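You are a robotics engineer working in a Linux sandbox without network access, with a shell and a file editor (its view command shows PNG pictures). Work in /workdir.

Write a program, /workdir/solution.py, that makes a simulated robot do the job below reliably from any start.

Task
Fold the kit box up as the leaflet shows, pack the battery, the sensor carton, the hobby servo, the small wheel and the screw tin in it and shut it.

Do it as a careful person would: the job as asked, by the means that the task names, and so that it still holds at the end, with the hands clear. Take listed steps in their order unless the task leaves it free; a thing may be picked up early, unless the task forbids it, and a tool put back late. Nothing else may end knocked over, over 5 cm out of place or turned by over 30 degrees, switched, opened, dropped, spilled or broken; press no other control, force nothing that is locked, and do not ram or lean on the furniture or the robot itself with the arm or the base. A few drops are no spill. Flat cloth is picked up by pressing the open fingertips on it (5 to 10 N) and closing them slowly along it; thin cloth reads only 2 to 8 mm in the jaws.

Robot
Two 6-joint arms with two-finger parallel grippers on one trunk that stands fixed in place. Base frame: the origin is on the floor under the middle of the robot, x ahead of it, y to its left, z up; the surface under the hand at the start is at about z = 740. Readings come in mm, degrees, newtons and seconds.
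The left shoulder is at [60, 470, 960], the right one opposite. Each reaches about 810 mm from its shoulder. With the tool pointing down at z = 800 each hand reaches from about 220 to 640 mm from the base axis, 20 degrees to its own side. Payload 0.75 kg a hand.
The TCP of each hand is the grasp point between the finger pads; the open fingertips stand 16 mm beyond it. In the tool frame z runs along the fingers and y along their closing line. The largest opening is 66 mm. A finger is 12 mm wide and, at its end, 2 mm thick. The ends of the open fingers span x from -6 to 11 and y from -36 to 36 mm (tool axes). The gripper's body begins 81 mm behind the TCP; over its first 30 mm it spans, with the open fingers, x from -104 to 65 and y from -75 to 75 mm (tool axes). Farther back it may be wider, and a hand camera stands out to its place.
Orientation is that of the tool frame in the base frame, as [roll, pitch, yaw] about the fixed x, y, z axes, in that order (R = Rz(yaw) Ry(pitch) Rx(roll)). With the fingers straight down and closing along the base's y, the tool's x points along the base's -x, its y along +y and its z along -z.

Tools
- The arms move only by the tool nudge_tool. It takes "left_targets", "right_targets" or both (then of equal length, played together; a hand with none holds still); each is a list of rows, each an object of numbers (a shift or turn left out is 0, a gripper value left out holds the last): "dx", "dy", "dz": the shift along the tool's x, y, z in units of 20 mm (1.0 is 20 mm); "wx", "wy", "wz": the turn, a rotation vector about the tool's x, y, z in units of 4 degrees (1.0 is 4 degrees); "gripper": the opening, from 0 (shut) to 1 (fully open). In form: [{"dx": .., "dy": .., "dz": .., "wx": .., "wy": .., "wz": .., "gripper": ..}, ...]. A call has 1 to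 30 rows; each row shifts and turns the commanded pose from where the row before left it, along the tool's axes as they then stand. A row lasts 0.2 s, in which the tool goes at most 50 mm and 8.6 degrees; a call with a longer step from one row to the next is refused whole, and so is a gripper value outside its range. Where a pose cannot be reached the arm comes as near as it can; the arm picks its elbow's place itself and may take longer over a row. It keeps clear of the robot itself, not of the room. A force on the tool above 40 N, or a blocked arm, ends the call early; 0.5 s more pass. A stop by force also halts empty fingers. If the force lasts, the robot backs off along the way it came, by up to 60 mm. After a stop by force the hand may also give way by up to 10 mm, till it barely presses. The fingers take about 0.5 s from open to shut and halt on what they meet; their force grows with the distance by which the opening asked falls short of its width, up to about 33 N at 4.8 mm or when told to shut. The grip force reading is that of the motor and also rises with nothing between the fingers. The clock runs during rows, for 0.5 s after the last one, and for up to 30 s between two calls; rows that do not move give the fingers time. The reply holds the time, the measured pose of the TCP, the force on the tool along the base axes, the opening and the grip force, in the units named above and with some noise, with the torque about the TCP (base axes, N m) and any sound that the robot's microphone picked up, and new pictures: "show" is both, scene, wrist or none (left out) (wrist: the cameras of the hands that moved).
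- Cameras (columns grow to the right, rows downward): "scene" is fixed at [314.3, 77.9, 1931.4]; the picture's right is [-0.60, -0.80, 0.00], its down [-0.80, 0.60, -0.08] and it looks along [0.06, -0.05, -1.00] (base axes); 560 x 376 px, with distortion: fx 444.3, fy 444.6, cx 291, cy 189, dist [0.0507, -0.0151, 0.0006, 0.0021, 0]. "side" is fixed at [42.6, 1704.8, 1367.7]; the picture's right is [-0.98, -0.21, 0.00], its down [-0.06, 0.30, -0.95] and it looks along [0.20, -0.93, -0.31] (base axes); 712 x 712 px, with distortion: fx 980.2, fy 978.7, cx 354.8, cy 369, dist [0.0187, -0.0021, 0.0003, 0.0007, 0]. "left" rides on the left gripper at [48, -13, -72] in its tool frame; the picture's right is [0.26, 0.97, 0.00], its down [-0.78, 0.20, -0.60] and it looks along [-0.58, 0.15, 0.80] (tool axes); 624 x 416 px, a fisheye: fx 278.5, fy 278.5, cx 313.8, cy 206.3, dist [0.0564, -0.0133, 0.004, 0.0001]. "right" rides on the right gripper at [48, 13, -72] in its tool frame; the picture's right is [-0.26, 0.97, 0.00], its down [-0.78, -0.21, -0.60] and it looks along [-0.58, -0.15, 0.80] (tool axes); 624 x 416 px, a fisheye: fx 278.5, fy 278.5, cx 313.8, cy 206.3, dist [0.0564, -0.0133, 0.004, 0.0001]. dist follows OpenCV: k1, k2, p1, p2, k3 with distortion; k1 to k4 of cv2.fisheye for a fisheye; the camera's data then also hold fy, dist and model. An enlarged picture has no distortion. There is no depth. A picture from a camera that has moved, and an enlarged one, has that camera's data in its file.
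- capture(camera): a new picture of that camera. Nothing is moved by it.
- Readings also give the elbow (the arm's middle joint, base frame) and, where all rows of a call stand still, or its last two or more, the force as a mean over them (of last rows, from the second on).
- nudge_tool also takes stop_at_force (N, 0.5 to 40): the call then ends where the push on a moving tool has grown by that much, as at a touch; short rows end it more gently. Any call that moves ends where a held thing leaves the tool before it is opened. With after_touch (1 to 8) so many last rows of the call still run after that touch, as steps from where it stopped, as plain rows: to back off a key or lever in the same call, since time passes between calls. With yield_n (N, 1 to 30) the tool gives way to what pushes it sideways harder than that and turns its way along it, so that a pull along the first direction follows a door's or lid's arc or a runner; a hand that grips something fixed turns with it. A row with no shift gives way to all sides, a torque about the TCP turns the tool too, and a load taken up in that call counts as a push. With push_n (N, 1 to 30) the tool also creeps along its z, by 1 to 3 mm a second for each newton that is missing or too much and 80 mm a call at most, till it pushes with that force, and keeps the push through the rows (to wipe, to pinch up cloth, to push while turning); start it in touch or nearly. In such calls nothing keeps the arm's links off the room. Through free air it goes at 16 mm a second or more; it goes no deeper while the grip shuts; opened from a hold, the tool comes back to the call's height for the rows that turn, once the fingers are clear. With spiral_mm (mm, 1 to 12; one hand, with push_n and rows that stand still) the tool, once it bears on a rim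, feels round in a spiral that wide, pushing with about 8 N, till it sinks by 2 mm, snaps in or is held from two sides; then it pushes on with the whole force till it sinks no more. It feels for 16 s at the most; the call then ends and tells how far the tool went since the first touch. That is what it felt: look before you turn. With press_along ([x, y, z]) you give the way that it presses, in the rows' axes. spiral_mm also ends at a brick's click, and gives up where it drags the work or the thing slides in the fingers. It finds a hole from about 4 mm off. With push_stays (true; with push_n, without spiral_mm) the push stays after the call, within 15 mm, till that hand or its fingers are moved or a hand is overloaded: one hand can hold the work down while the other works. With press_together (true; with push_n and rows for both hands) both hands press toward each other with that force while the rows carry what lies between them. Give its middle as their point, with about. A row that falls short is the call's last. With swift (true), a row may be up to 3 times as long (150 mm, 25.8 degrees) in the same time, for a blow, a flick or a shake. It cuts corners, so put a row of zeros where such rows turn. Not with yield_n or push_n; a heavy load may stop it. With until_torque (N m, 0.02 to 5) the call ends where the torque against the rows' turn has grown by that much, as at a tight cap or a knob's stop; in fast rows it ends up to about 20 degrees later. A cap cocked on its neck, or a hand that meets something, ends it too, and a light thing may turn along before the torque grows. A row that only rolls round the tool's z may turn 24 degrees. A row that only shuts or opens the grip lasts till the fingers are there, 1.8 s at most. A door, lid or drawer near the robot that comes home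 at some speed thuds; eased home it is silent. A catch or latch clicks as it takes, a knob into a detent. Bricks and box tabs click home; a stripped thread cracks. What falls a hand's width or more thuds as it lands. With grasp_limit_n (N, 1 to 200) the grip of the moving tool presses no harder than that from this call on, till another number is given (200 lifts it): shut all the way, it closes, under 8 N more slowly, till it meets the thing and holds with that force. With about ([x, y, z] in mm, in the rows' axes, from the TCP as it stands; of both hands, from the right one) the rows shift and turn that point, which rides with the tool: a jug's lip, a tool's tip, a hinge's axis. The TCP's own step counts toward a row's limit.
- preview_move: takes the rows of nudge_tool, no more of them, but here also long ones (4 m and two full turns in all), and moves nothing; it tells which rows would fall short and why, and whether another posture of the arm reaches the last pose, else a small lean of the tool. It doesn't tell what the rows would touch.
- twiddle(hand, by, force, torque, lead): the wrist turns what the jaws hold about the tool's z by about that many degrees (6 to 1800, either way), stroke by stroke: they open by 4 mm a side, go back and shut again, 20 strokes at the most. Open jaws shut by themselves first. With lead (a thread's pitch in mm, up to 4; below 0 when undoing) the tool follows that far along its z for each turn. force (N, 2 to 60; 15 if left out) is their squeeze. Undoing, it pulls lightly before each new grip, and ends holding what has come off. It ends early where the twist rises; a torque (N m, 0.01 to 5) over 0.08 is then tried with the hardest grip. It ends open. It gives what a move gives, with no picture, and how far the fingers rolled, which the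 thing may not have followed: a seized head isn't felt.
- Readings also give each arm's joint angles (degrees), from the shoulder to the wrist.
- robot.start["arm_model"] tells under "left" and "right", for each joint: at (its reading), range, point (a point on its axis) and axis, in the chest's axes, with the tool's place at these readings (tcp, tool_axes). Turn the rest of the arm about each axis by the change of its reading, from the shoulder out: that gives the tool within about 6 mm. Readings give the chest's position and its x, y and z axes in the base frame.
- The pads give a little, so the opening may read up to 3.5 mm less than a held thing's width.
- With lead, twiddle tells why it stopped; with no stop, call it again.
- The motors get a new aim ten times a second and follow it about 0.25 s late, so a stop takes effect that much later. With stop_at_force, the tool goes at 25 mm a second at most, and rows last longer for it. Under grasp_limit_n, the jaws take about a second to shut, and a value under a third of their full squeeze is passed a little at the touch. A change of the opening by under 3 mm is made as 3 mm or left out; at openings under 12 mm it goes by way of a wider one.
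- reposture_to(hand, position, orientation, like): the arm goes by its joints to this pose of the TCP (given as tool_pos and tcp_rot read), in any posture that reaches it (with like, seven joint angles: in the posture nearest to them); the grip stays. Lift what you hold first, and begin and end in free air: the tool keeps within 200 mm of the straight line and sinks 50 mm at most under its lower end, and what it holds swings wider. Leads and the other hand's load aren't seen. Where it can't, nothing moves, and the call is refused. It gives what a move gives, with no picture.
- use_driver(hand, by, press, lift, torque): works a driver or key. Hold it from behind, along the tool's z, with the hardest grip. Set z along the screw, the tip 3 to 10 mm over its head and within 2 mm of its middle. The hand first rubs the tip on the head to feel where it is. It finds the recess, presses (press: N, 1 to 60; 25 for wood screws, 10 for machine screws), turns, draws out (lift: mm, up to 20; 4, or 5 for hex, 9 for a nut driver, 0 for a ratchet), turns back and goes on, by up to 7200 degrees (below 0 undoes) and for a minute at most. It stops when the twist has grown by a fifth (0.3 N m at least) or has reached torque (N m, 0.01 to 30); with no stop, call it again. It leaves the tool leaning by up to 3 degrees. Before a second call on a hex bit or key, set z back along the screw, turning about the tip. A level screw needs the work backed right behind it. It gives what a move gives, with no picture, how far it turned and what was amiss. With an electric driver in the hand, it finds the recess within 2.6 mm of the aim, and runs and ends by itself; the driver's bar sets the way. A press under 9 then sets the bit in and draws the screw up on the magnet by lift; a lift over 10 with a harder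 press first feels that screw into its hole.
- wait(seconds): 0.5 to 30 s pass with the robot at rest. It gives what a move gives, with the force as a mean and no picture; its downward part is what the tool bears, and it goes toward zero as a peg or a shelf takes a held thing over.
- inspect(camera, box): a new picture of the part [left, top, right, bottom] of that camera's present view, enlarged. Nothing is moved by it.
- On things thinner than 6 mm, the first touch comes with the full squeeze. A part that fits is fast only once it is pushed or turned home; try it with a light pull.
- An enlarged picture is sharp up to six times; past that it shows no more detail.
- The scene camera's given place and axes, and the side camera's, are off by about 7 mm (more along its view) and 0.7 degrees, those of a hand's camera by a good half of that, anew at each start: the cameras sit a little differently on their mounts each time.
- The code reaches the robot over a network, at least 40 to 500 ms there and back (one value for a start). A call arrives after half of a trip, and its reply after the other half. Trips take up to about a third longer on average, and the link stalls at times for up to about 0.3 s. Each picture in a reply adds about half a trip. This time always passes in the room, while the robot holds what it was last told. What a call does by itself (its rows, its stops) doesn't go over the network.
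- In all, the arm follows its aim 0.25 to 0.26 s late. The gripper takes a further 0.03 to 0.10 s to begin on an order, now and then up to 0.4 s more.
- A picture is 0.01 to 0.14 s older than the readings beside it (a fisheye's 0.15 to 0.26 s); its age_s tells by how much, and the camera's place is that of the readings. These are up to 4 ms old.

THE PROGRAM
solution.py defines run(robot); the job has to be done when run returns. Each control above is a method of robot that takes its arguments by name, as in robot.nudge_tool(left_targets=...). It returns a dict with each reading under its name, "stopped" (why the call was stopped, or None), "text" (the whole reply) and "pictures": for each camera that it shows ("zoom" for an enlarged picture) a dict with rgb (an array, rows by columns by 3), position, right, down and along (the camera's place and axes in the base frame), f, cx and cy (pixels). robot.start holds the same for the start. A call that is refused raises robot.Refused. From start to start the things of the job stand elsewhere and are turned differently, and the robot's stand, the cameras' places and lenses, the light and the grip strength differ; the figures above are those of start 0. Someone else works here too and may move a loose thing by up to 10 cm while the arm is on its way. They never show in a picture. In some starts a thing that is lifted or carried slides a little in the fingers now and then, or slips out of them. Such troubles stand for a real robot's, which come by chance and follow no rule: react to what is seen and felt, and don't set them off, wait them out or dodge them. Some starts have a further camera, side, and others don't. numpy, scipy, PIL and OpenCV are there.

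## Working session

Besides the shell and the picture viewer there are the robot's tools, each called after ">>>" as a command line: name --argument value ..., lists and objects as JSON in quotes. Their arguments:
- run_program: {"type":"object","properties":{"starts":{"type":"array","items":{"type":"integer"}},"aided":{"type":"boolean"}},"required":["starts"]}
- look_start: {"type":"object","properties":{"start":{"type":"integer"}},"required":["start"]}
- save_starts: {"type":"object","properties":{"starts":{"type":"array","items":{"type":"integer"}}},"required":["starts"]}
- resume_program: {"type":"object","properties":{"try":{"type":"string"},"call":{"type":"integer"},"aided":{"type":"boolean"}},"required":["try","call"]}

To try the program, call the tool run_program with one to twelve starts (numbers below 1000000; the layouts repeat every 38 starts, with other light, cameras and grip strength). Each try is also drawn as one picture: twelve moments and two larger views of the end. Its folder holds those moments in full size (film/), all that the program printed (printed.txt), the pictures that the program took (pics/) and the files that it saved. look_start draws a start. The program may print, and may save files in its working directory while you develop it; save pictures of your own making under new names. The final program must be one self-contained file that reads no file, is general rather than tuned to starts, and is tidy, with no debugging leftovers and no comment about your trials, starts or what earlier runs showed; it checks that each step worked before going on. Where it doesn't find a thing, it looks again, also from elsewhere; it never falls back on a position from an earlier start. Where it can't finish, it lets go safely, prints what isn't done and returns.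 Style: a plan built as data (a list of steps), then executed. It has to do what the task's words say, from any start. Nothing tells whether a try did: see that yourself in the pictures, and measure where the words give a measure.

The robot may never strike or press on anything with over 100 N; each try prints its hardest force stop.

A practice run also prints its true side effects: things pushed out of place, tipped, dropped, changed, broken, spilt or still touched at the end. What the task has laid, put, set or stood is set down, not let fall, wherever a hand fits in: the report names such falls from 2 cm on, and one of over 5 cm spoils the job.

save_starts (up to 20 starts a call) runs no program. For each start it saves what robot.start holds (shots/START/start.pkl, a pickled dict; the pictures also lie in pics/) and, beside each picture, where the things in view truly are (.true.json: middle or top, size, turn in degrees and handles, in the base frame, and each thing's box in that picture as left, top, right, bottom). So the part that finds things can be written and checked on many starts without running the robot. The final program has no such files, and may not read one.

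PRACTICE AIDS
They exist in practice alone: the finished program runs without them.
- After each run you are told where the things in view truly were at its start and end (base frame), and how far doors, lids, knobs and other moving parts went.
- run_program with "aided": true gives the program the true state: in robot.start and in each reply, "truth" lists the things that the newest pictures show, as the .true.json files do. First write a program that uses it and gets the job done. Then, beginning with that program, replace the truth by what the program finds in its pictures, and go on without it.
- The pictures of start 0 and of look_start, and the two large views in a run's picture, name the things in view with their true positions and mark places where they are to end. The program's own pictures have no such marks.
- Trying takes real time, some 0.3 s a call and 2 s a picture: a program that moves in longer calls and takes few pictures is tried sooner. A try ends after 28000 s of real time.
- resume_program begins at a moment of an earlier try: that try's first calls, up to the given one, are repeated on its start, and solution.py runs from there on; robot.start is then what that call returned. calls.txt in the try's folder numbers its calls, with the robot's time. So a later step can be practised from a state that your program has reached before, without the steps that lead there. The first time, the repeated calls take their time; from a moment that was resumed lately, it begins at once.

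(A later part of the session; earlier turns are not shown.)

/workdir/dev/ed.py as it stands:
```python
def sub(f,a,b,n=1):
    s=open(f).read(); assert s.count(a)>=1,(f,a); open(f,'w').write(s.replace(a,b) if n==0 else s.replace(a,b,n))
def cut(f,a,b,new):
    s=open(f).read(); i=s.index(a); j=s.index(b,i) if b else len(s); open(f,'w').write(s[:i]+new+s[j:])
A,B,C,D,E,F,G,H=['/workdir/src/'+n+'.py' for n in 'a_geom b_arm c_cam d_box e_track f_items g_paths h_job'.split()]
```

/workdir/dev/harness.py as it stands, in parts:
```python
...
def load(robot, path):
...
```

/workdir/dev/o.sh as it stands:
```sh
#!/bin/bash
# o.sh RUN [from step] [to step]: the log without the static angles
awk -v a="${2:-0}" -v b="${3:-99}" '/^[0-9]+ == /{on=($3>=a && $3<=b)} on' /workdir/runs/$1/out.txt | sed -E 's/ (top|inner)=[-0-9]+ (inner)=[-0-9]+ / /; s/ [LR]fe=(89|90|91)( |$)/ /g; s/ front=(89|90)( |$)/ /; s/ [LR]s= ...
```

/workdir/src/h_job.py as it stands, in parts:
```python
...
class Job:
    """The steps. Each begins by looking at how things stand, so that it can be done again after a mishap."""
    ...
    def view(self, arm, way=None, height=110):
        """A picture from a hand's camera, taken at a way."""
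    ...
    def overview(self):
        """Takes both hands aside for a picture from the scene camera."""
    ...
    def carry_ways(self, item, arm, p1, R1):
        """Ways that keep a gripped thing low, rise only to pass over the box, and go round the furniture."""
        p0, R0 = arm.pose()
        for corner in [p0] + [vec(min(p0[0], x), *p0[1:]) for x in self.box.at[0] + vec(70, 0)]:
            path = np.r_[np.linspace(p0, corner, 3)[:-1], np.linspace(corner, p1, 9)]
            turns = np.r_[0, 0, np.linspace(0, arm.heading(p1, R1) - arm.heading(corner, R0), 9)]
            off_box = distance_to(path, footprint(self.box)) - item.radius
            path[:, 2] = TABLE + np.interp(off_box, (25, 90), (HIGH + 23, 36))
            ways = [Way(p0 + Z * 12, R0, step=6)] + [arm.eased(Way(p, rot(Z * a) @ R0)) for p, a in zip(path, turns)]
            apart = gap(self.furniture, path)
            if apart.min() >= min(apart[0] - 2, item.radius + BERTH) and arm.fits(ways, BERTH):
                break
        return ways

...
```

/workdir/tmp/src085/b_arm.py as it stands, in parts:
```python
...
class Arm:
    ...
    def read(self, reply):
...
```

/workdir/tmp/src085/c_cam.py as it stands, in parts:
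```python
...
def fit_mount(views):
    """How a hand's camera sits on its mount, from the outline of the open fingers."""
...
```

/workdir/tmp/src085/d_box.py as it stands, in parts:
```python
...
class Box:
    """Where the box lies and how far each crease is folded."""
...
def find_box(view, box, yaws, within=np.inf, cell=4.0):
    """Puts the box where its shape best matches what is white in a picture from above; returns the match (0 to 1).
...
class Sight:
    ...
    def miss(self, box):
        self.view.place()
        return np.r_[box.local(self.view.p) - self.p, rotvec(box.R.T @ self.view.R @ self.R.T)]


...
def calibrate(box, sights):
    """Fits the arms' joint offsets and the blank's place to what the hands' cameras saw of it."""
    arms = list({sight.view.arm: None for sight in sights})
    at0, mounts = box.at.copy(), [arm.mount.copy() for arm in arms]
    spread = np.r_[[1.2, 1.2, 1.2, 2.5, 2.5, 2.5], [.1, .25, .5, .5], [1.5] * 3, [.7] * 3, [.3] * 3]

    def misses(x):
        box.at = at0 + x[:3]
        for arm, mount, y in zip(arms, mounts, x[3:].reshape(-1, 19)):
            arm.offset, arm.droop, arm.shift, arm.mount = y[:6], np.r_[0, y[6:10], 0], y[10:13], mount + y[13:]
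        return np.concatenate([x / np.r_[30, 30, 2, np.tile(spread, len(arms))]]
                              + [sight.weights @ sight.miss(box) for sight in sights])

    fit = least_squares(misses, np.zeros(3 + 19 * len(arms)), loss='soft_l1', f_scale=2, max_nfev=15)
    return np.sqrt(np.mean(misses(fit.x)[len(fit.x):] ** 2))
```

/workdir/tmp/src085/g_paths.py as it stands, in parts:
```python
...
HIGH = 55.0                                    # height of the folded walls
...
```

```bash
cd /workdir; cat src/a_geom.py src/b_arm.py
```

```text
import re
from functools import partial

import cv2
import numpy as np
from scipy.optimize import least_squares
from scipy.spatial import ConvexHull
from scipy.spatial.transform import Rotation

TABLE = 740.0
X, Y, Z = np.eye(3)


class Failed(Exception):
    """A step did not work and could not be put right."""


def vec(*a):
    return np.array(a, float)


def unit(v):
    v = np.asarray(v, float)
    return v / (np.linalg.norm(v, axis=-1, keepdims=True) + 1e-12)


def rot(w):
    """Rotation matrix of a rotation vector in degrees."""
    return cv2.Rodrigues(np.radians(np.asarray(w, float)))[0]


def rotvec(R):
    return Rotation.from_matrix(R).as_rotvec(degrees=True)


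def nearest_rotation(A):
    u, _, v = np.linalg.svd(np.asarray(A, float))
    return u @ v


def sind(a):
    return np.sin(np.radians(a))


def cosd(a):
    return np.cos(np.radians(a))


def wrap(a, period=360.0):
    return (a + period / 2) % period - period / 2


def lattice(*axes):
    """All points with these coordinates."""
    return np.stack(np.meshgrid(*axes, indexing='ij'), -1).reshape(-1, len(axes)).astype(float)


def aim(fingers, camera):
    """Tool axes with the fingers along one direction and the camera on the side of another."""
    z = unit(fingers)
    x = unit(camera - np.dot(camera, z) * z)
    return np.column_stack([x, np.cross(z, x), z])


# ---------------------------------------------------------------- the arms

JOINTS = [0, 1, 3, 4, 5, 6]
TIP = vec(3.3, 0, 16.5)                        # middle of the shut fingertips, tool axes
OPENING = 66.0
LINK_KG = vec(.8, .35, .4, .12, .65)
SAG = vec(0, .155, .125, .5, .3, 0)            # degrees that a joint gives per N m of weight
BAND = vec(.08, .08, .25, .14, .2, .14)        # degrees that a joint trails its aim ...
BAND_LOAD = vec(0, .09, .055, 0, 0, 0)         # ... and more per N m that it bears
GIVE = vec(.78, .18, .23, .65, .3, 3.)         # degrees per N m of push
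WRIST = vec(3.4, 0, 216.2)                     # from the wrist to the fingertips, tool axes
STRETCH = 592.0                                # the wrist's farthest easy distance from the shoulder
FINGER = np.vstack([lattice(np.linspace(-5 - .35 * h, 5 + .3 * h, 2 + h // 14),
                            np.linspace(0, 3 + .42 * h, 2 + h // 30), (-h,)) for h in (0, 15, 32, 50)])
PALM = np.vstack([lattice((-38, 28), range(-75, 76, 25), (-88, -120)), lattice((62,), (-26, 26), (-84, -114)),
                  lattice((-118, -90, -62), (-22, 22), (-108, -132, -156)),
                  lattice((-42, 30), (-30, 30), (-160, -200, -240))])
BERTH = 15.0                                   # what a hand keeps from the furniture where it has a choice


def solid(corners):
    """The planes of the faces of the convex body between some corners and the table."""
    return ConvexHull(np.vstack([corners, corners * (1, 1, 0) + Z * (TABLE - 50)])).equations


def gap(solids, P):
    """About how far points lie outside some solids."""
    return np.min([np.full(P.shape[:-1], 1e3)] + [(P @ faces[:, :3].T + faces[:, 3]).max(-1) for faces in solids], 0)


def room(solids, p, R, opening):
    """How far a hand keeps from some solids."""
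    finger = FINGER + Y * opening / 2
    return gap(solids, p + np.vstack([PALM, finger, finger * (1, -1, 1)]) @ R.T).min()


# the part of the robot's trunk that a hand may come near
BODY = solid(np.vstack([lattice((-300, x), (-700, 700), (z,)) for x, z in ((175, 836), (135, 935))]))


class Way:
    """A point of a path: fingertip place, tool axes, opening (mm) and push (N)."""

    def __init__(self, p, R, grip=None, push=(0, 0, 0), step=None, dwell=0):
        self.p, self.R, self.grip, self.push = np.array(p, float), R, grip, np.array(push, float)
        self.step, self.dwell = step, dwell


class Arm:
    """Kinematics of one arm, as the motors read it and as calibrated against the blank."""

    def __init__(self, name, start):
        self.name = name
        self.side = 1 if name == 'left' else -1
        model = start['arm_model'][name]
        chest, axes = np.array(start['chest position']), np.array(start['chest axes']).T
        self.home = np.array(model['at'])[JOINTS]
        self.limits = np.array(model['range'])[JOINTS]
        self.points = np.array(model['point'])[JOINTS] @ axes.T + chest
        self.axes = unit(np.array(model['axis'])[JOINTS] @ axes.T)
        self.tool = axes @ nearest_rotation(np.array(model['tool_axes']).T)
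        self.tip0 = axes @ model['tcp'] + chest + self.tool @ TIP
        self.forget()
        self.read(start)
        self.aimed = self.q + self.lead(self.q, np.zeros(6))
        self.trend = np.zeros(6)
        self.push = np.zeros(3)
        self.grip = self.width
        self.goal = self.pose()
        self.furniture = [BODY]

    def forget(self):
        """Drops the calibration."""
        self.offset, self.droop, self.shift = np.zeros(6), np.zeros(6), np.zeros(3)
        self.mount, self.nudge = np.zeros(6), np.zeros(3)

    def chain(self, q):
        """Fingertip, tool axes, and a point and the direction of each joint's axis."""
        R, t, P, A = np.eye(3), np.zeros(3), np.empty((6, 3)), np.empty((6, 3))
        for i in range(6):
            P[i], A[i] = R @ self.points[i] + t, R @ self.axes[i]
            D = rot(A[i] * (q[i] - self.home[i]))
            R, t = D @ R, D @ (t - P[i]) + P[i]
        return R @ self.tip0 + t, R @ self.tool, P, A

    def weight(self, q):
        """Torque of the arm's own weight on each joint, N m."""
        p, R, P, A = self.chain(q)
        mids = np.vstack([(P[1:5] + P[2:6]) / 2, p + R @ vec(-18, 0, -116)])
        borne = np.triu(np.ones((6, 5)), -1) * LINK_KG * 9.81e-3
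        arm = (borne[:, :, None] * (mids[None] - P[:, None])).sum(1)
        return A[:, 1] * arm[:, 0] - A[:, 0] * arm[:, 1]

    def fk(self, q, true=True):
        if not true:
            return self.chain(q)[:2]
        p, R = self.chain(q + self.offset + self.droop * self.weight(q))[:2]
        return p + self.shift + self.nudge, R

    def ik(self, p, R, q, true=True):
        """Joint angles for a pose, found from q on; None if it is out of reach."""
        q = np.array(q, float)
        for _ in range(25):
            p0, R0 = self.fk(q, true)
            miss = np.r_[p - p0, np.radians(rotvec(R @ R0.T)) * 200]
            if np.abs(miss).max() < .03:
                return q
            tip, _, P, A = self.chain(q)
            J = np.r_[np.cross(A, tip - P).T, A.T * 200]
            step = np.degrees(J.T @ np.linalg.solve(J @ J.T + np.eye(6), miss))
            q += step * min(1, 25 / np.abs(step).max())
        return None

    def lead(self, q, trend, push=np.zeros(3)):
        """How far the aim must lie beyond q to make up for weight, friction and a push."""
        load = self.weight(q)
        tip, _, P, A = self.chain(q)
        torque = np.cross(A, tip - P) @ push / 1000
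        return -SAG * load + (BAND + BAND_LOAD * np.abs(load)) * trend + GIVE * torque

    def read(self, reply):
        R = Rotation.from_euler('xyz', reply[self.name + '_tcp_rot'], degrees=True).as_matrix()
        self.reading = np.array(reply[self.name + '_tool_pos'], float), R
        q = np.array(reply[self.name + '_joint angles'])[JOINTS]
        fine = self.ik(self.reading[0] + R @ TIP, R, q, true=False)
        self.q = fine if fine is not None and np.abs(fine - q).max() < 1.5 else q
        self.width = reply[self.name + '_gripper_width']
        self.force = np.array(reply.get(self.name + '_mean force', reply[self.name + '_force']), float)

    def pose(self):
        return self.fk(self.q)

    def tip(self):
        return self.pose()[0]

    def stations(self, ways, step, berth=-3.):
        """Cuts a path into rows: joint angles, opening and push for each."""
        (p0, R0), q, grip, push = self.pose(), self.q, self.grip, self.push
        out, berth = [], min(berth, room(self.furniture, p0, R0, OPENING) - 3)
        for way in ways:
            turn = rotvec(way.R @ R0.T)
            stride = way.step or step
            n = int(np.ceil(max(np.linalg.norm(way.p - p0) / stride,
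                                np.linalg.norm(turn) / min(6.5, stride * .6), 1e-3)))
            grip = grip if way.grip is None else way.grip
            for t in np.arange(1, n + 1) / n:
                p, R = p0 + t * (way.p - p0), rot(turn * t) @ R0
                if room(self.furniture, p, R, grip) < berth:
                    raise Failed('the %s hand has no room on its way to %s' % (self.name, np.round(way.p)))
                nxt = self.ik(p, R, q)
                if nxt is None or not self.allowed(nxt) or np.abs(nxt - q).max() > 30:
                    raise Failed('the %s arm cannot reach %s' % (self.name, np.round(way.p)))
                q = nxt
                out.append((q, grip, push + t * (way.push - push)))
            out += [out[-1]] * way.dwell
            p0, R0, push = way.p, way.R, way.push
        return out

    def fits(self, ways, berth=-3.):
        try:
            return bool(self.stations(ways, 25, berth))
        except Failed:
            return False

    def easy(self, p, R):
        """Whether a pose is well within reach."""
        wrist = p - R @ WRIST - self.points[1]
        far = np.linalg.norm(wrist)
        return far < STRETCH and np.degrees(np.arccos(wrist[2] / far) - np.arccos(far / 606)) < 75

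    def eased(self, way):
        """The way itself, or with the hand leaning: toward the shoulder if it is far, off the trunk if it is near."""
        axis = Y if way.p[0] < 330 and self.easy(way.p, way.R) else np.cross(Z, self.inward(way.p))
        for angle in range(0, 50, 3):
            R = rot(axis * angle) @ way.R
            if self.easy(way.p, R) and room([BODY], way.p, R, way.grip or 0) > 12:
                break
        return Way(way.p, R, way.grip, way.push, way.step, way.dwell)

    def inward(self, p):
        """The level direction from a place to the shoulder."""
        return unit(vec(*self.points[1, :2] - p[:2], 0))

    def span(self, p):
        return np.linalg.norm(p[..., :2] - self.points[1, :2], axis=-1)

    def heading(self, p, R):
        """The compass angle of the hand's camera, counted on from the shoulder's side as the wrist turns."""
        inward = np.degrees(np.arctan2(*(p - self.points[1])[1::-1])) + 180
        return inward + wrap(np.degrees(np.arctan2(R[1, 0], R[0, 0])) - inward)

    def route(self, way, height):
        """Ways up, across at a height above the table and down to a way, as the wrist and the furniture allow."""
        p, R = self.pose()
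        top = max(TABLE + height, min(p[2], way.p[2]))
        up = [Way(p + Z, R, step=.5)] if self.push.any() else []
        up += [self.eased(Way(vec(*p[:2], top), R))] if p[2] < top - 8 else []
        down = [self.eased(Way(vec(*way.p[:2], top), way.R, way.grip))] if way.p[2] < top - 8 else []
        ends, middle = [vec(min(x, 400), y, top) for x, y, _ in (p, way.p)], vec(*(p + way.p)[:2] / 2, top)
        turning, back = (self.eased(Way(a, aim(-Z, self.points[1] - a))) for a in (middle, np.mean(ends, 0)))
        leave, enter = self.eased(Way(ends[0], R)), self.eased(Way(ends[1], way.R, way.grip))
        for berth in (min(BERTH, room(self.furniture, way.p, way.R, OPENING) - 3), -3):
            for via in ([], [turning], [leave, enter], [leave, back, enter]):
                if self.fits(up + via + down + [way], berth):
                    return up + via + down + [way]
        return up + down + [way]

    def allowed(self, q):
        return bool(np.all(q > self.limits[:, 0] + 3) and np.all(q < self.limits[:, 1] - 3))

    def row_to(self, aimed, grip):
        """The row that takes the commanded pose to these joint angles, or as far as a row goes."""
        (p0, R0), (p1, R1) = self.fk(self.aimed, False), self.fk(aimed, False)
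        shift, turn = R0.T @ (p1 - R1 @ TIP - p0 + R0 @ TIP), rotvec(R0.T @ R1)
        over = max(np.linalg.norm(shift) / 49, np.linalg.norm(turn) / 8.4)
        if over > 1:
            return self.row_to(self.aimed + (aimed - self.aimed) * .95 / over, grip)
        self.aimed, self.grip = aimed, grip
        values = np.r_[shift / 20, turn / 4, np.clip(grip / OPENING, 0, 1)]
        return dict(zip(('dx', 'dy', 'dz', 'wx', 'wy', 'wz', 'gripper'), map(float, values)))


class Hands:
    """Moves the two arms along paths of their true fingertips."""

    def __init__(self, robot):
        self.robot = robot
        self.left, self.right = Arm('left', robot.start), Arm('right', robot.start)
        self.arms = self.left, self.right
        self.reply, self.clicks = robot.start, 0

    def call(self, tool, **args):
        try:
            reply = getattr(self.robot, tool)(**args)
        except self.robot.Refused as refusal:
            raise Failed('the robot refused: %s' % refusal) from refusal
        if 'left_tool_pos' in reply:
            self.reply = reply
            self.clicks += str(reply.get('heard')).count('click')
            for arm in self.arms:
                arm.read(reply)
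        return reply

    def play(self, tracks, laden=False, **options):
        """Plays lists of stations. Card that slips from the fingers ends a call, but not the path."""
        n, first = max(map(len, tracks.values())), 0
        while first < n:
            rows = {}
            for arm, track in tracks.items():
                rows[arm.name + '_targets'], last = [], arm.q if not first else track[min(first, len(track)) - 1][0]
                for i in range(first, min(n, first + 30)):
                    q, grip, arm.push = track[min(i, len(track) - 1)]
                    arm.trend, last = np.clip(arm.trend + (q - last) / .1, -1, 1), q
                    rows[arm.name + '_targets'].append(arm.row_to(q + arm.lead(q, arm.trend, arm.push), grip))
            extra = {k: v for k, v in options.items() if k != 'show' or first + 30 >= n}
            reply = self.call('nudge_tool', **rows, **extra)
            stop = reply['stopped'] or any('out of reach' in key for key in reply) and 'a hand fell short of its way'
            if stop:
                for arm in tracks:
                    arm.trend, arm.push = np.zeros(6), np.zeros(3)
                    arm.aimed = arm.q + arm.lead(arm.q, arm.trend)
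                slip = re.search(r'row (\d+).*left the tool', stop)
                if laden or not slip:
                    raise Failed(stop)
            first += max(1, int(slip[1]) - 1) if stop else 30

    def move(self, paths, step=35, brace=None, **options):
        """paths: for each arm a Way or a list of them; step: mm a row; brace: a hand that pushes against them."""
        paths = {arm: ways if isinstance(ways, list) else [ways] for arm, ways in paths.items()}
        tracks = {arm: arm.stations(ways, step) for arm, ways in paths.items()}
        if brace:
            track, = tracks.values()
            tracks[brace] = [(brace.q, brace.grip, vec(*-.6 * push[:2], brace.push[2])) for _, _, push in track]
        for arm, ways in paths.items():
            arm.goal = ways[-1].p, ways[-1].R
        self.play(tracks, **options)

    def swing(self, arm, p, R, like):
        """Goes by the joints to a pose in the posture near 'like'; the commanded pose is then exactly known."""
        q = arm.ik(p, R, like)
        if q is None or not arm.allowed(q):
            raise Failed('the %s arm cannot reach %s' % (arm.name, np.round(p)))
        arm.trend, arm.push = np.sign(q - arm.q), np.zeros(3)
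        aimed = q + arm.lead(q, arm.trend)
        tip, axes = arm.fk(aimed, False)
        self.call('reposture_to', hand=arm.name, position=list(map(float, tip - axes @ TIP)),
                  orientation=list(map(float, Rotation.from_matrix(axes).as_euler('xyz', degrees=True))),
                  like=list(map(float, np.insert(aimed, 2, 0))))
        arm.aimed, arm.goal = aimed, (np.array(p, float), R)
```

```bash
cd /workdir; python3 - <<'EOF'
import json
for l in open('runs/085_start124/log.jsonl'):
    d=json.loads(l)
    if d['n']>27: break
    T={t['name']:t for t in d.get('truth',[])}
    k=T.get('kit box')
    print(d['n'],d['call'],d.get('clock'),k and (k['centre'],k['yaw']),d['pics'])
prev={}
for l in open('runs/085_start127/log.jsonl'):
    d=json.loads(l)
    for t in d.get('truth',[]):
        if t['name'] in('sensor carton',):
            c=t['centre']
            if prev.get(t['name'])!=c: print(d['n'],t['name'],c,t['yaw'])
            prev[t['name']]=c
EOF
ls runs/085_start124 | head -30; ls runs/085_start124/pics | head -30
```

```text
1 reposture_to 2.9 None []
2 reposture_to 5.3 None []
3 capture None ([367.0, 125.0, 741.0], -168.0) ['scene']
4 reposture_to 9.0 None []
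5 reposture_to 11.7 None []
6 nudge_tool 13.9 ([367.0, 125.0, 741.0], -168.0) ['right', 'left']
7 nudge_tool 18.1 ([367.0, 125.0, 741.0], -168.0) ['right', 'left']
8 nudge_tool 20.4 ([367.0, 125.0, 741.0], -168.0) ['right', 'left']
9 nudge_tool 24.1 ([367.0, 125.0, 741.0], -168.0) ['right', 'left']
10 nudge_tool 27.9 ([367.0, 125.0, 741.0], -168.0) ['right', 'left']
11 nudge_tool 30.9 ([367.0, 125.0, 741.0], -168.0) ['right', 'left']
12 inspect None ([367.0, 125.0, 741.0], -168.0) ['zoom']
13 nudge_tool 36.6 None []
14 nudge_tool 39.4 None []
15 reposture_to 41.3 None []
16 reposture_to 43.3 None []
17 capture None ([367.0, 125.0, 741.0], -168.0) ['scene']
18 reposture_to 47.1 None []
19 reposture_to 49.8 None []
20 nudge_tool 52.0 ([367.0, 125.0, 741.0], -168.0) ['right', 'left']
21 nudge_tool 56.2 ([367.0, 125.0, 741.0], -168.0) ['right', 'left']
22 nudge_tool 58.4 ([367.0, 125.0, 741.0], -168.0) ['right', 'left']
23 nudge_tool 62.0 ([367.0, 125.0, 741.0], -168.0) ['right', 'left']
24 nudge_tool 65.9 ([367.0, 125.0, 741.0], -168.0) ['right', 'left']
25 nudge_tool 68.9 ([367.0, 125.0, 741.0], -168.0) ['right', 'left']
26 nudge_tool 77.0 ([367.0, 125.0, 741.0], -168.0) ['right', 'left']
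27 nudge_tool 82.5 ([367.0, 125.0, 741.0], -168.0) ['right']
3 sensor carton [437.0, 447.0, 750.0] 79.0
214 sensor carton [427.0, 449.0, 750.0] 94.0
219 sensor carton [374.0, 241.0, 750.0] 45.0
267 sensor carton [447.0, 69.0, 826.0] -91.0
270 sensor carton [445.0, 67.0, 753.0] -92.0
315 sensor carton [445.0, 66.0, 753.0] -92.0
322 sensor carton [446.0, 67.0, 753.0] -91.0
328 sensor carton [446.0, 70.0, 753.0] -91.0
336 sensor carton [451.0, 81.0, 753.0] -90.0
calls.txt
ck_0.pkl
ck_100.pkl
ck_113.pkl
ck_121.pkl
ck_129.pkl
ck_134.pkl
ck_158.pkl
ck_173.pkl
ck_192.pkl
ck_201.pkl
ck_213.pkl
ck_223.pkl
ck_233.pkl
ck_243.pkl
ck_253.pkl
ck_26.pkl
ck_288.pkl
ck_33.pkl
ck_55.pkl
ck_84.pkl
ck_90.pkl
ck_95.pkl
film
film.png
fixed.pkl
log.jsonl
o034.jpg
o038.jpg
o040.jpg
000_left.json
000_left.png
000_right.json
000_right.png
000_scene.json
000_scene.png
000_side.json
000_side.png
004_scene.json
004_scene.png
008_left.json
008_left.png
008_right.json
008_right.png
009_left.json
009_left.png
009_right.json
009_right.png
011_left.json
011_left.png
011_right.json
011_right.png
012_left.json
012_left.png
012_right.json
012_right.png
014_left.json
014_left.png
014_right.json
014_right.png
```

```bash
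cd /workdir; export OMP_NUM_THREADS=1; head -30 runs/085_start124/calls.txt; cat runs/085_start124/pics/008_left.json; ls shots | head -50; ls tmp/*.py | head -100
```

```text
1 2.9 s reposture_to
2 5.3 s reposture_to
3 5.7 s capture
4 9.0 s reposture_to
5 11.7 s reposture_to
6 13.9 s nudge_tool
7 18.1 s nudge_tool
8 20.4 s nudge_tool
9 24.1 s nudge_tool
10 27.9 s nudge_tool
11 30.9 s nudge_tool
12 33.6 s inspect
13 36.6 s nudge_tool
14 39.4 s nudge_tool
15 41.3 s reposture_to
16 43.3 s reposture_to
17 43.8 s capture
18 47.1 s reposture_to
19 49.8 s reposture_to
20 52.0 s nudge_tool
21 56.2 s nudge_tool
22 58.4 s nudge_tool
23 62.0 s nudge_tool
24 65.9 s nudge_tool
25 68.9 s nudge_tool
26 77.0 s nudge_tool
27 82.5 s nudge_tool
28 84.4 s nudge_tool
29 86.9 s nudge_tool
30 89.1 s nudge_tool
{"position": [328.3, 174.7, 1018.7], "right": [0.0867, 0.9962, 0.0013], "down": [0.7984, -0.0703, 0.598], "along": [0.5959, -0.0508, -0.8015], "f": 278.5, "cx": 313.8, "cy": 206.3, "fy": 278.5, "dist": [0.0564, -0.0133, 0.004, 0.0001], "model": "fisheye", "age_s": 0.154}0
1
10
11
12
13
14
15
16
17
18
19
2
20
21
22
23
24
25
26
27
28
29
3
30
31
32
33
34
35
36
37
4
5
6
7
8
9
tmp/again.py
tmp/an1.py
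tmp/an16.py
tmp/an16b.py
tmp/an_c.py
tmp/body.py
tmp/cal.py
tmp/dark.py
tmp/e1.py
tmp/e_track_old.py
tmp/ear.py
tmp/fing.py
tmp/fric.py
tmp/gap.py
tmp/gap2.py
tmp/gaps.py
tmp/hand.py
tmp/inbox.py
tmp/inbox2.py
tmp/inbox3.py
tmp/kin.py
tmp/lay.py
tmp/lg.py
tmp/map.py
tmp/plans.py
tmp/rect.py
tmp/st2.py
tmp/st3.py
tmp/stand.py
tmp/t1.py
tmp/t2.py
tmp/t3.py
tmp/t4.py
tmp/t_find.py
tmp/t_items.py
tmp/t_track.py
tmp/x1.py
```

```bash
cd /workdir; export OMP_NUM_THREADS=1; cat > dev/replay.py <<'EOF'
# replays the survey of earlier runs offline:  replay.py 'RUNS*'
import sys, pickle, glob, json, os, numpy as np
from PIL import Image
for f in sorted(glob.glob(os.environ.get('SRC','/workdir/src')+'/[a-h]_*.py')): exec(open(f).read())
np.set_printoptions(precision=1, suppress=True, linewidth=200)
class Replay:
    class Refused(Exception): pass
    def __init__(s, run):
        d='/workdir/runs/'+run; s.d=d; s.L=[json.loads(l) for l in open(d+'/log.jsonl')]; s.i=0
        s.pics=sorted(p for p in glob.glob(d+'/pics/*.png') if '/000_' not in p)
        a=pickle.load(open(d+'/ck_0.pkl','rb'))[3]['hands'][1]; s.arms=a
        s.start=pickle.load(open('/workdir/shots/%d/start.pkl'%(int(run.split('start')[1])%38),'rb'))
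    def __getattr__(s,name):
        def f(**k):
            r=dict(s.L[s.i]); s.i+=1; r['pictures']={}; r.setdefault('stopped',None)
            for c in r['pics']:
                p=next(p for p in s.pics if p.endswith('_%s.png'%c)); s.pics.remove(p)
                r['pictures'][c]={**json.load(open(p[:-3]+'json')),'rgb':np.array(Image.open(p).convert('RGB'))}
            return r
        return f
_cal=calibrate
def calibrate(box,sights):
    r=_cal(box,sights); INFO.append((r,[s.count for s in sights],[np.abs(s.weights@s.miss(box)).max() for s in sights],box.at.copy())); global SIGHTS; SIGHTS=sights; return r
def one(run):
    global INFO; INFO=[]
    rb=Replay(run); job=Job(rb)
    for a in job.hands.arms: a.__dict__.update(rb.arms[a.name])
    scene=job.overview(); m=find_box(scene,job.box,np.arange(0,360,2.)); at=job.box.at.copy(); ok='ok'
    try: job.calibrate()
    except Failed as e: ok=str(e)
    t=[t for t in rb.L[2].get('truth',[]) if t['name']=='kit box']
    return run,ok,m,at,INFO,(t[0]['centre'],t[0]['yaw']) if t else None
if __name__=='__main__':
    from multiprocessing import Pool
    R=sorted(os.path.basename(d) for p in sys.argv[1:] for d in glob.glob('/workdir/runs/'+p) if os.path.exists(d+'/ck_0.pkl'))
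    with Pool(2) as p:
        for run,ok,m,at,I,t in p.imap(one,R):
            print(run,ok,'%.2f'%m,at,t,'| first %.2f'%I[0][0],I[0][1],'| last %.2f'%I[-1][0],I[-1][1],'worst %.1f'%max(I[-1][2]),I[-1][3],flush=True)
EOF
time python3 dev/replay.py '085_*' '083_*'
```

```text
083_start112 ok 0.79 [ 418.4 -102.6   26. ] ([427.0, -110.0, 741.0], 27.0) | first 0.05 [158, 153] | last 0.58 [158, 153, 188, 193, 184, 203, 166, 142, 97, 94, 86, 110] worst 1.9 [ 428.3 -111.3   26.5]
083_start34 ok 0.94 [402.7  74.5 174. ] ([427.0, 87.0, 741.0], 174.0) | first 0.06 [208, 205] | last 0.73 [208, 205, 203, 175, 220, 224, 246, 193, 96, 87, 126, 97] worst 2.2 [428.6  88.4 174.1]
083_start35 ok 0.90 [486.4 218.  160. ] ([489.0, 211.0, 741.0], 160.0) | first 0.05 [233, 195] | last 0.54 [233, 195, 155, 255, 205, 235, 225, 186, 125, 39, 98, 76] worst 1.7 [493.4 209.7 159.4]
083_start37 ok 0.71 [388.4  -7.2 146. ] ([394.0, -15.0, 741.0], 145.0) | first 0.11 [167, 154] | last 0.70 [167, 154, 213, 176, 203, 145, 151, 141, 83, 101, 103, 73] worst 1.6 [392.  -14.3 145.4]
083_start76 ok 0.93 [440.9  62.9 178. ] ([410.0, 48.0, 741.0], 179.0) | first 1.10 [205, 167] | last 0.61 [205, 167, 231, 168, 268, 253, 235, 201, 96, 83, 115, 92] worst 1.6 [410.1  41.2 178.1]
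083_start77 ok 0.79 [392.4  33.7 170. ] ([373.0, 34.0, 741.0], 168.0) | first 0.40 [160, 161] | last 0.79 [160, 161, 201, 184, 189, 162, 127, 104, 100, 96, 128, 90] worst 2.7 [369.4  33.1 167.4]
083_start79 ok 0.92 [500.7  25.2 192. ] ([486.0, 12.0, 741.0], -167.0) | first 0.09 [228, 237] | last 0.57 [228, 237, 280, 227, 285, 235, 206, 206, 97, 102, 96, 54] worst 1.6 [483.7   8.4 193.6]
083_start81 ok 0.66 [354.4  62.  160. ] ([346.0, 77.0, 741.0], 158.0) | first 0.17 [179, 74] | last 1.12 [179, 74, 156, 148, 178, 165, 158, 72, 122, 69, 121, 54] worst 6.4 [343.9  77.7 158.6]
083_start82 ok 0.94 [417.9 148.5 194. ] ([407.0, 154.0, 741.0], -166.0) | first 0.12 [209, 212] | last 0.59 [209, 212, 211, 194, 233, 236, 208, 184, 112, 71, 121, 74] worst 1.4 [411.2 155.  194.9]
083_start84 ok 0.91 [376.9  46.9 178. ] ([391.0, 44.0, 741.0], 177.0) | first 0.07 [206, 175] | last 0.63 [206, 175, 208, 187, 219, 181, 154, 110, 117, 97, 126, 95] worst 1.7 [387.7  46.2 177.4]
083_start92 ok 0.94 [475.8 -58.8   4. ] ([474.0, -54.0, 741.0], 4.0) | first 0.07 [243, 254] | last 0.50 [243, 254, 185, 238, 261, 304, 213, 238, 80, 97, 91, 113] worst 1.9 [469.7 -54.4   4. ]
083_start93 ok 0.84 [438.7 178.5 174. ] ([425.0, 171.0, 741.0], 173.0) | first 0.10 [160, 183] | last 0.50 [160, 183, 187, 206, 216, 248, 208, 150, 117, 69, 117, 83] worst 1.2 [425.4 174.1 173.3]
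085_start116 ok 0.88 [440.2  -1.2 184. ] ([428.0, 11.0, 741.0], -176.0) | first 0.39 [225, 199] | last 0.52 [225, 199, 238, 165, 255, 213, 221, 200, 84, 81, 107, 111] worst 1.3 [428.3   6.9 183.7]
085_start118 ok 0.94 [447.1  23.8 196. ] ([440.0, 23.0, 741.0], -165.0) | first 0.20 [221, 245] | last 0.63 [221, 245, 242, 179, 272, 249, 224, 195, 96, 101, 117, 70] worst 1.7 [439.5  23.  195.6]
085_start121 ok 0.76 [335.6 110.9 162. ] ([349.0, 122.0, 741.0], 161.0) | first 0.98 [166, 136] | last 0.67 [166, 136, 167, 152, 193, 166, 118, 83, 118, 85, 126, 59] worst 2.4 [354.2 123.6 161. ]
085_start123 ok 0.90 [413.9  68.5 194. ] ([416.0, 80.0, 741.0], -166.0) | first 1.11 [199, 248] | last 0.68 [199, 248, 237, 173, 252, 236, 206, 193, 105, 79, 128, 89] worst 2.5 [422.4  81.4 193.8]
085_start124 the pictures of the blank do not agree 0.93 [364.7 121.2 192. ] ([367.0, 125.0, 741.0], -168.0) | first 0.74 [169, 150] | last 1.43 [169, 150, 215, 185, 228, 188, 160, 153, 107, 77, 126, 105] worst 4.8 [366.4 122.3 192. ]
085_start127 ok 0.83 [366.1  56.5 166. ] ([359.0, 54.0, 741.0], 164.0) | first 0.19 [158, 146] | last 0.52 [158, 146, 189, 167, 193, 189, 132, 94, 109, 93, 128, 60] worst 1.3 [357.5  53.6 164.3]
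085_start128 ok 0.88 [373.3 -21.5 186. ] ([380.0, -32.0, 741.0], -175.0) | first 1.05 [141, 165] | last 0.64 [141, 165, 218, 156, 240, 169, 128, 128, 83, 99, 100, 125] worst 2.3 [381.8 -33.8 185.2]
085_start129 ok 0.92 [352.9 146.9 178. ] ([362.0, 133.0, 741.0], 177.0) | first 0.15 [132, 106] | last 0.75 [132, 106, 185, 180, 209, 179, 117, 85, 120, 94, 129, 92] worst 2.8 [361.1 134.3 176.9]
085_start132 ok 0.79 [384.9   3.8 164. ] ([379.0, 17.0, 741.0], 164.0) | first 0.94 [126, 150] | last 0.67 [126, 150, 194, 157, 204, 144, 128, 121, 100, 74, 121, 80] worst 2.3 [375.5  18.5 164.3]
085_start139 ok 0.92 [343.1 146.9 182. ] ([354.0, 150.0, 741.0], -178.0) | first 0.10 [147, 115] | last 0.49 [147, 115, 188, 177, 209, 192, 138, 91, 127, 81, 133, 89] worst 1.2 [358.1 151.6 181.5]
085_start141 ok 0.85 [491.6  66.9 162. ] ([493.0, 69.0, 741.0], 161.0) | first 0.18 [179, 175] | last 0.62 [179, 175, 218, 171, 236, 180, 161, 151, 88, 48, 82, 61] worst 2.3 [491.3  67.7 160.3]
085_start143 ok 0.85 [433.3  70.5 186. ] ([427.0, 59.0, 741.0], -175.0) | first 0.04 [215, 208] | last 0.54 [215, 208, 221, 190, 258, 212, 214, 209, 88, 95, 93, 100] worst 1.7 [431.   60.9 185.6]
real	0m48.473s
user	1m33.971s
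sys	0m0.462s
```

```bash
cd /workdir; export OMP_NUM_THREADS=1; cat > tmp/r1.py <<'EOF'
import sys; sys.argv=['x']; __name__='r'
exec(open('/workdir/dev/replay.py').read())
for run in ('085_start124','083_start81'):
    r=one(run); print(r[1], r[4][-1][0])
    box=Box(*r[4][-1][3])
    for s in SIGHTS: print(s.view.arm.name,s.count,s.miss(box),s.weights@s.miss(box))
    for a in {s.view.arm for s in SIGHTS}: print(a.name,'off',a.offset,'droop',a.droop,'shift',a.shift,'mount',a.mount)
    for a in {s.view.arm for s in SIGHTS}: print(a.name,fit_mount([s.view for s in SIGHTS if s.view.arm is a]))
import pickle
d=pickle.load(open('/workdir/runs/085_start124/ck_26.pkl','rb'))[3]['hands'][1]
for n,a in d.items(): print(n,a['offset'],a['droop'],a['shift'],a['mount'])
EOF
python3 tmp/r1.py; dev/o.sh 085_start124 2 21 | grep look | cut -c1-110 | head -40
```

```text
the pictures of the blank do not agree 1.4264447978569443
left 169 [ 1.7  1.1 -0.4 -0.1  0.2  0.8] [ 0.5  1.  -0.6 -0.3  0.6  3.8]
right 150 [-0.5 -0.8  0.1  0.2 -0.2  0. ] [ 0.  -0.6 -0.3  0.6 -0.5  0.1]
left 215 [-0.   0.1 -0.2 -0.1  0.   0.8] [-0.2  0.1 -0.4 -0.3 -0.2  3.9]
right 185 [-2.4 -0.6  0.7 -0.  -0.5  0. ] [-1.5 -0.8  0.8  0.  -1.9  0.2]
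left 228 [-0.8 -2.3 -0.1  0.2 -0.3  1. ] [-0.9 -3.2 -0.1  1.1 -1.7  4.8]
right 188 [ 0.3  0.6 -0.2 -0.2 -0.1  0. ] [ 0.5  0.8 -0.2 -0.8 -0.3  0.1]
left 160 [-1.  -1.2  0.4  0.2 -0.3  1. ] [-1.3 -1.9  0.5  1.1 -1.7  4.5]
right 153 [-0.5  0.7 -0.4  0.1  0.1  0. ] [-0.8  1.  -0.5  0.2  0.3  0.1]
left 107 [-3.   2.8 -1.  -0.6 -0.4  0.8] [-0.5  2.8  0.7 -1.1  0.1  2.9]
right 77 [-3.  -1.8  0.8  0.  -0.6 -0.2] [-0.8 -1.2  0.8 -0.5 -1.4 -0.7]
left 126 [-3.6 -0.2  0.1  0.1 -0.5  0.8] [-0.7 -0.2  0.4  0.6  0.1  3.1]
right 105 [ 0.1 -0.2 -0.6  0.2  0.1  0.2] [-0.4  0.4 -0.4  0.3  0.1  0.7]
left off [ 2.6 -0.  -0.1 -4.3 -1.9 -0.2] droop [ 0.   0.   0.   0.1 -0.2  0. ] shift [-0.5 -0.2 -0.3] mount [-2.2  0.5  2.7 -0.3 -0.1 -0.5]
right off [ 1.2 -0.4 -0.1 -2.  -1.4  0.1] droop [ 0.   0.   0.1  0.2 -0.1  0. ] shift [-0.3 -0.1 -0.1] mount [ 6.8 -4.9  0.2  0.3 -0.2  0.1]
left [-1.9  0.8  2.3  0.1  0.1 -0.3]
right [ 6.8 -4.8  0.1  0.1  0.  -0.1]
ok 1.122655471625525
left 179 [-0.4  0.8  0.3 -0.2 -0.   0.2] [-0.3  0.7  0.3 -1.  -0.   0.8]
right 74 [ 1.2  3.4 -1.  -0.5  0.7  0. ] [-2.   1.3 -0.4 -1.1  1.   0.2]
left 156 [-1.3 -0.4 -0.1 -0.  -0.2 -0. ] [-0.9 -0.5 -0.1 -0.2 -0.9 -0.1]
right 148 [ 0.2 -0.2  1.4  0.3  0.3  0.2] [-0.2 -0.2 -0.3  0.9  1.   0.9]
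left 178 [ 1.  -0.3 -1.3  0.3  0.2 -0.3] [ 0.6 -0.4 -1.5  1.6  1.  -1.3]
right 165 [ 1.4  0.1 -1.9 -0.2 -0.2  0.1] [ 2.2  0.4 -1.6 -1.  -0.7  0.4]
left 158 [ 0.3 -0.   0.2  0.   0.   0.1] [ 0.4 -0.1  0.2  0.   0.2  0.4]
right 72 [-0.6 -0.9  1.4 -0.2 -0.7  0. ] [ 1.1 -0.6  0.5 -1.5 -1.6  0.1]
left 122 [-0.9  0.1 -0.5  0.1 -0.4  0.1] [ 0.2  0.2 -0.2  0.6 -1.   0.3]
right 69 [-5.6  1.4 -1.5 -0.3 -2.2  0. ] [-1.8 -0.  -0.4  1.9 -6.4  0.2]
left 121 [ 0.5 -0.   0.6  0.1  0.2 -0. ] [-0.2  0.   0.7  0.4  0.7 -0. ]
right 54 [-1.   0.7  1.1 -0.3 -0.4 -0.1] [ 0.  -0.4  0.4 -0.3 -0.9 -0.3]
right off [ 1.3  0.4 -0.4 -2.2 -0.5  2.3] droop [ 0.  -0.   0.2 -0.1  0.4  0. ] shift [-0.   0.4  0.9] mount [ 0.9  1.3 -3.6 -0.1 -0.1  0.2]
left off [ 0.9  0.3 -0.2 -3.   0.5  1.4] droop [ 0.  -0.   0.1 -0.2 -0.   0. ] shift [ 0.  -0.4  0.6] mount [ 3.2 -3.9  1.2  0.2  0.2  0.1]
right [ 0.4  2.5 -3.5 -0.1  0.1  0.2]
left [ 4.1 -4.   1.1  0.2 -0.   0.1]
left [ 2.   0.7 -1.  -4.7 -1.7 -1.6] [0.  0.  0.1 0.1 0.  0. ] [-0.1 -0.6  0. ] [-2.9  1.3  2.6  0.  -0.  -0.2]
right [ 0.9  0.5 -1.1 -2.1 -1.   0.6] [ 0.   0.   0.   0.1 -0.   0. ] [0.1 0.6 0.3] [ 6.6 -5.   0.5  0.3 -0.1 -0.2]
34 look r [372.8 125.9 191.8] err [5.8 0.9 -0.2] share 0.92/1 | 
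38 look r [396.1 53. 181.2] err [7.1 0. 0.2] share 0.91/1 | 
40,41 look l [394.1 54.1 181.2] err [6.1 1.1 0.2] share 0.93/2 s88 Ls=1(0) | 
46,47 look l [393.1 56.4 182.3] err [7.1 1.4 -0.7] share 0.92/2 s56 Ls=17(15) | Ls=15
54,55 look l [390.6 56.3 183.7] err [6.6 -0.7 -0.3] share 0.90/2 s138 Ls=95(95) Lfe=-41(-41) Lbe=-40(-41) | Ls
57 look r [391.2 56.4 183.7] err [7.2 0.4 -0.3] share 0.91/1 | 
62 look r [398.3 50.3 180.6] err [8.3 0.3 -0.4] share 0.91/1 | 
64,65 look l [394.4 50.3 180.3] err [4.4 0.3 -0.7] share 0.87/2 s41 Rs=2(0) | Ls=95 Lfe=-41
71,72 look l [394.3 50.3 180.6] err [4.3 0.3 -0.4] share 0.86/2 s64 Rs=15(15) | Rs=15 Ls=94 Lbe=-41
76,77 look l [395. 50.4 180.5] err [5. 0.4 -0.5] share 0.81/2 s60 Rs=22(24) | Rs=24 Ls=94 Lbe=-41
83,84 look l [395.2 50.8 180.4] err [5.2 0.8 -0.6] share 0.74/2 s140 Rs=95(94) Rfe=-41(-41) Rbe=-40(-41) | Rs=
85 look l [396.7 50.3 180.5] err [6.7 0.3 -0.5] share 0.76/2 s28 Rfe=-42(-41) Rs=95(94) | Rs=94 Rfe=-41 Rbe=-4
90 look l [396.5 50.8 180.5] err [5.5 0.8 -0.5] share 0.88/2 s30 Rfe=90(88) Rs=86(85) | Rs=85 Rfe=88 Rbe=-41 L
91 look l [396.9 50.7 180.5] err [5.9 0.7 -0.5] share 0.86/2 s28 Lfe=-41(?) Ls=94(94) | Rs=85 Rfe=88 Rbe=-41 L
95 look l [396.9 51.4 180.6] err [5.9 1.4 -0.4] share 0.88/2 s32 Lfe=90(88) Ls=86(86) | Rs=85 Rfe=88 Rbe=-41 L
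96 look l [396.5 51.4 180.5] err [5.5 1.4 -0.5] share 0.83/1 Rs=86(85) Ls=86(86) Rfe=90(88) Lfe=90(88) | Rs=85
100 look l [396.2 51.6 180.9] err [6.2 0.6 -0.1] share 0.82/1 Rs=93(92) Ls=92(92) Rfe=90(88) Lfe=89(88) | Rs=9
101,102 look l [396. 52.2 180.8] err [6. 1.2 -0.2] share 0.91/2 s126 front=1(0) inner=-3(0) | Rs=92 Rfe=88 Rbe
107,108 look l [396.1 52.1 180.7] err [5.1 1.1 -0.3] share 0.89/2 s124 front=1(0) inner=8(14) | Rs=92 Rfe=88 R
112,113 look l [396.5 52. 180.7] err [5.5 1. -0.3] share 0.82/2 s74 front=44(45) inner=16(16) | front=45 Rs=92
114,115 look l [396.2 51.7 180.6] err [5.2 0.7 -0.4] share 0.81/2 s74 front=44(45) inner=15(16) | front=45 Rs=
121 look l [395.4 50.6 181.1] err [5.4 -0.4 0.1] share 0.69/1 | 
123 look r [396.1 51.8 181.1] err [7.1 1.8 0.1] share 0.75/2 s28 Lbe=-41(-41) | Rbe=-40 Lbe=-41
129 look r [395.2 51.5 181.2] err [6.2 1.5 0.2] share 0.73/2 s33 Lbe=90(91) | Ls=91 Lbe=91
130 look r [395.4 51.9 181.3] err [6.4 1.9 0.3] share 0.74/2 s28 Rbe=-41(?) | Ls=91 Lbe=91
134 look r [395. 51.5 181.3] err [6. 1.5 0.3] share 0.77/2 s30 Rbe=94(?) | Ls=91 Lbe=91
135 look r [397.4 50.3 181.2] err [8.4 0.3 0.2] share 0.82/1 | 
139 look r [401.2 135.2 180.8] err [7.2 0.2 -0.2] share 0.81/1 | 
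140,141 look r [400. 134. 180.9] err [7. -1. -0.1] share 0.89/2 s65 Rw=0(0) | lid=1 Rbe=94 
146,147 look r [400.1 134.1 180.8] err [7.1 -0.9 -0.2] share 0.81/2 s64 Rw=16(15) | back=-1 Rbe=94 Rw=15 Lbe=9
151,152 look r [400.5 134.2 180.7] err [7.5 -0.8 -0.3] share 0.78/2 s64 Rw=24(23) | Rbe=94 Rw=23 Lbe=90
157,158 look r [399.8 133.5 181.1] err [7.8 -1.5 0.1] share 0.80/2 s87 Rw=98(98) | Rbe=94 Rw=98 Lbe=90
159,160 look r [401.7 134. 181.1] err [9.7 -1. 0.1] share 0.66/2 s65 Lw=-0(0) | Rbe=94 Rw=98 Lbe=90
164,165 look r [402.7 132.6 180.5] err [8.7 -1.4 -0.5] share 0.75/2 s64 Lw=17(17) | Rbe=94 Rw=98 Lbe=90 Lw=17
172,173 look r [413.6 126.3 176.1] err [8.6 -1.7 0.1] share 0.72/18 s24 Lw=100(102) | Rbe=94 Rw=97 Lbe=90 Lw=1
174,175 look r [411.4 126.9 176.1] err [6.4 -1.1 0.1] share 0.86/2 s87 flap=1(0) | Rbe=94 Rw=97 Lbe=90 Lw=102
180,181 look r [414. 126.2 175.9] err [9. -0.8 -0.1] share 0.84/2 s78 flap=15(15) | flap=15 Rbe=94 Rw=97 Lbe=9
185,186 look r [413.3 125.8 176. ] err [8.3 -1.2 0. ] share 0.81/2 s80 flap=25(24) | flap=24 Rbe=94 Rw=97 Lbe=
191,192 look r [414.3 124.6 175.9] err [8.3 -1.4 -0.1] share 0.75/2 s74 flap=69(66) | flap=66 Rbe=94 Rw=97 Lbe
193 look r [414.3 126.3 175.7] err [8.3 0.3 -0.3] share 0.69/1 | 
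```

```bash
cd /workdir; export OMP_NUM_THREADS=1; cat > tmp/e1.py <<'EOF'
exec(open('/workdir/dev/ed.py').read())
sub(D,'''    spread = np.r_[[1.2, 1.2, 1.2, 2.5, 2.5, 2.5], [.1, .25, .5, .5], [1.5] * 3, [.7] * 3, [.3] * 3]
''','''    each = np.r_[[1.2, 1.2, 1.2, 2.5, 2.5, 2.5], [.1, .25, .5, .5], [1.5] * 3, [.7] * 3, [.3] * 3]
    spread = np.r_[30, 30, 2, np.tile(each, len(arms))]
''')
sub(D,'''        return np.concatenate([x / np.r_[30, 30, 2, np.tile(spread, len(arms))]]
                              + [sight.weights @ sight.miss(box) for sight in sights])

    fit = least_squares(misses, np.zeros(3 + 19 * len(arms)), loss='soft_l1', f_scale=2, max_nfev=15)
''','''        return np.concatenate([x / spread] + [sight.weights @ sight.miss(box) for sight in sights])

    x = least_squares(misses, 0 * spread, x_scale=spread, method='lm', max_nfev=5 * len(spread)).x
    fit = least_squares(misses, x, x_scale=spread, loss='soft_l1', f_scale=2, max_nfev=20)
''')
sub(H,'(HIGH + 23, 36)','(HIGH + 23, 45)')
EOF
python3 tmp/e1.py; time python3 dev/replay.py '085_*' '083_*' | sed 's/\[[0-9, ]*\] worst/ worst/'
```

```text
083_start112 ok 0.79 [ 418.4 -102.6   26. ] ([427.0, -110.0, 741.0], 27.0) | first 0.05 [158, 153] | last 0.58  worst 1.9 [ 428.4 -111.3   26.5]
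083_start34 ok 0.94 [402.7  74.5 174. ] ([427.0, 87.0, 741.0], 174.0) | first 0.06 [208, 205] | last 0.73  worst 2.2 [428.6  88.4 174.1]
083_start35 ok 0.90 [486.4 218.  160. ] ([489.0, 211.0, 741.0], 160.0) | first 0.05 [233, 195] | last 0.54  worst 1.7 [493.4 209.7 159.4]
083_start37 ok 0.71 [388.4  -7.2 146. ] ([394.0, -15.0, 741.0], 145.0) | first 0.11 [167, 154] | last 0.70  worst 1.6 [392.  -14.3 145.4]
083_start76 ok 0.93 [440.9  62.9 178. ] ([410.0, 48.0, 741.0], 179.0) | first 0.06 [205, 167] | last 0.61  worst 1.6 [410.   41.1 178. ]
083_start77 ok 0.79 [392.4  33.7 170. ] ([373.0, 34.0, 741.0], 168.0) | first 0.16 [160, 161] | last 0.79  worst 2.8 [369.4  33.1 167.4]
083_start79 ok 0.92 [500.7  25.2 192. ] ([486.0, 12.0, 741.0], -167.0) | first 0.09 [228, 237] | last 0.57  worst 1.6 [483.7   8.4 193.6]
083_start81 ok 0.66 [354.4  62.  160. ] ([346.0, 77.0, 741.0], 158.0) | first 0.10 [179, 74] | last 1.12  worst 6.2 [343.9  77.7 158.6]
083_start82 ok 0.94 [417.9 148.5 194. ] ([407.0, 154.0, 741.0], -166.0) | first 0.12 [209, 212] | last 0.59  worst 1.4 [411.2 155.  194.9]
083_start84 ok 0.91 [376.9  46.9 178. ] ([391.0, 44.0, 741.0], 177.0) | first 0.07 [206, 175] | last 0.63  worst 1.7 [387.7  46.2 177.4]
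083_start92 ok 0.94 [475.8 -58.8   4. ] ([474.0, -54.0, 741.0], 4.0) | first 0.07 [243, 254] | last 0.50  worst 1.9 [469.7 -54.4   4. ]
083_start93 ok 0.84 [438.7 178.5 174. ] ([425.0, 171.0, 741.0], 173.0) | first 0.10 [160, 183] | last 0.50  worst 1.2 [425.4 174.1 173.3]
085_start116 ok 0.88 [440.2  -1.2 184. ] ([428.0, 11.0, 741.0], -176.0) | first 0.07 [225, 199] | last 0.52  worst 1.3 [428.3   6.9 183.7]
085_start118 ok 0.94 [447.1  23.8 196. ] ([440.0, 23.0, 741.0], -165.0) | first 0.09 [221, 245] | last 0.63  worst 1.7 [439.5  23.  195.6]
085_start121 ok 0.76 [335.6 110.9 162. ] ([349.0, 122.0, 741.0], 161.0) | first 0.10 [166, 136] | last 0.67  worst 2.4 [354.3 123.7 161. ]
085_start123 ok 0.90 [413.9  68.5 194. ] ([416.0, 80.0, 741.0], -166.0) | first 0.07 [199, 248] | last 0.67  worst 2.5 [422.4  81.5 193.8]
085_start124 ok 0.93 [364.7 121.2 192. ] ([367.0, 125.0, 741.0], -168.0) | first 0.09 [169, 150] | last 0.43  worst 1.1 [373.5 125.7 191.6]
085_start127 ok 0.83 [366.1  56.5 166. ] ([359.0, 54.0, 741.0], 164.0) | first 0.09 [158, 146] | last 0.52  worst 1.3 [357.5  53.5 164.3]
085_start128 ok 0.88 [373.3 -21.5 186. ] ([380.0, -32.0, 741.0], -175.0) | first 0.07 [141, 165] | last 0.64  worst 2.3 [381.8 -33.9 185.2]
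085_start129 ok 0.92 [352.9 146.9 178. ] ([362.0, 133.0, 741.0], 177.0) | first 0.12 [132, 106] | last 0.74  worst 2.8 [361.1 134.3 176.9]
085_start132 ok 0.79 [384.9   3.8 164. ] ([379.0, 17.0, 741.0], 164.0) | first 0.07 [126, 150] | last 0.68  worst 2.3 [375.5  18.6 164.3]
085_start139 ok 0.92 [343.1 146.9 182. ] ([354.0, 150.0, 741.0], -178.0) | first 0.10 [147, 115] | last 0.49  worst 1.2 [358.1 151.6 181.5]
085_start141 ok 0.85 [491.6  66.9 162. ] ([493.0, 69.0, 741.0], 161.0) | first 0.18 [179, 175] | last 0.62  worst 2.2 [491.3  67.7 160.3]
085_start143 ok 0.85 [433.3  70.5 186. ] ([427.0, 59.0, 741.0], -175.0) | first 0.04 [215, 208] | last 0.54  worst 1.7 [431.   60.9 185.6]
real	0m34.639s
user	1m7.521s
sys	0m0.199s
```

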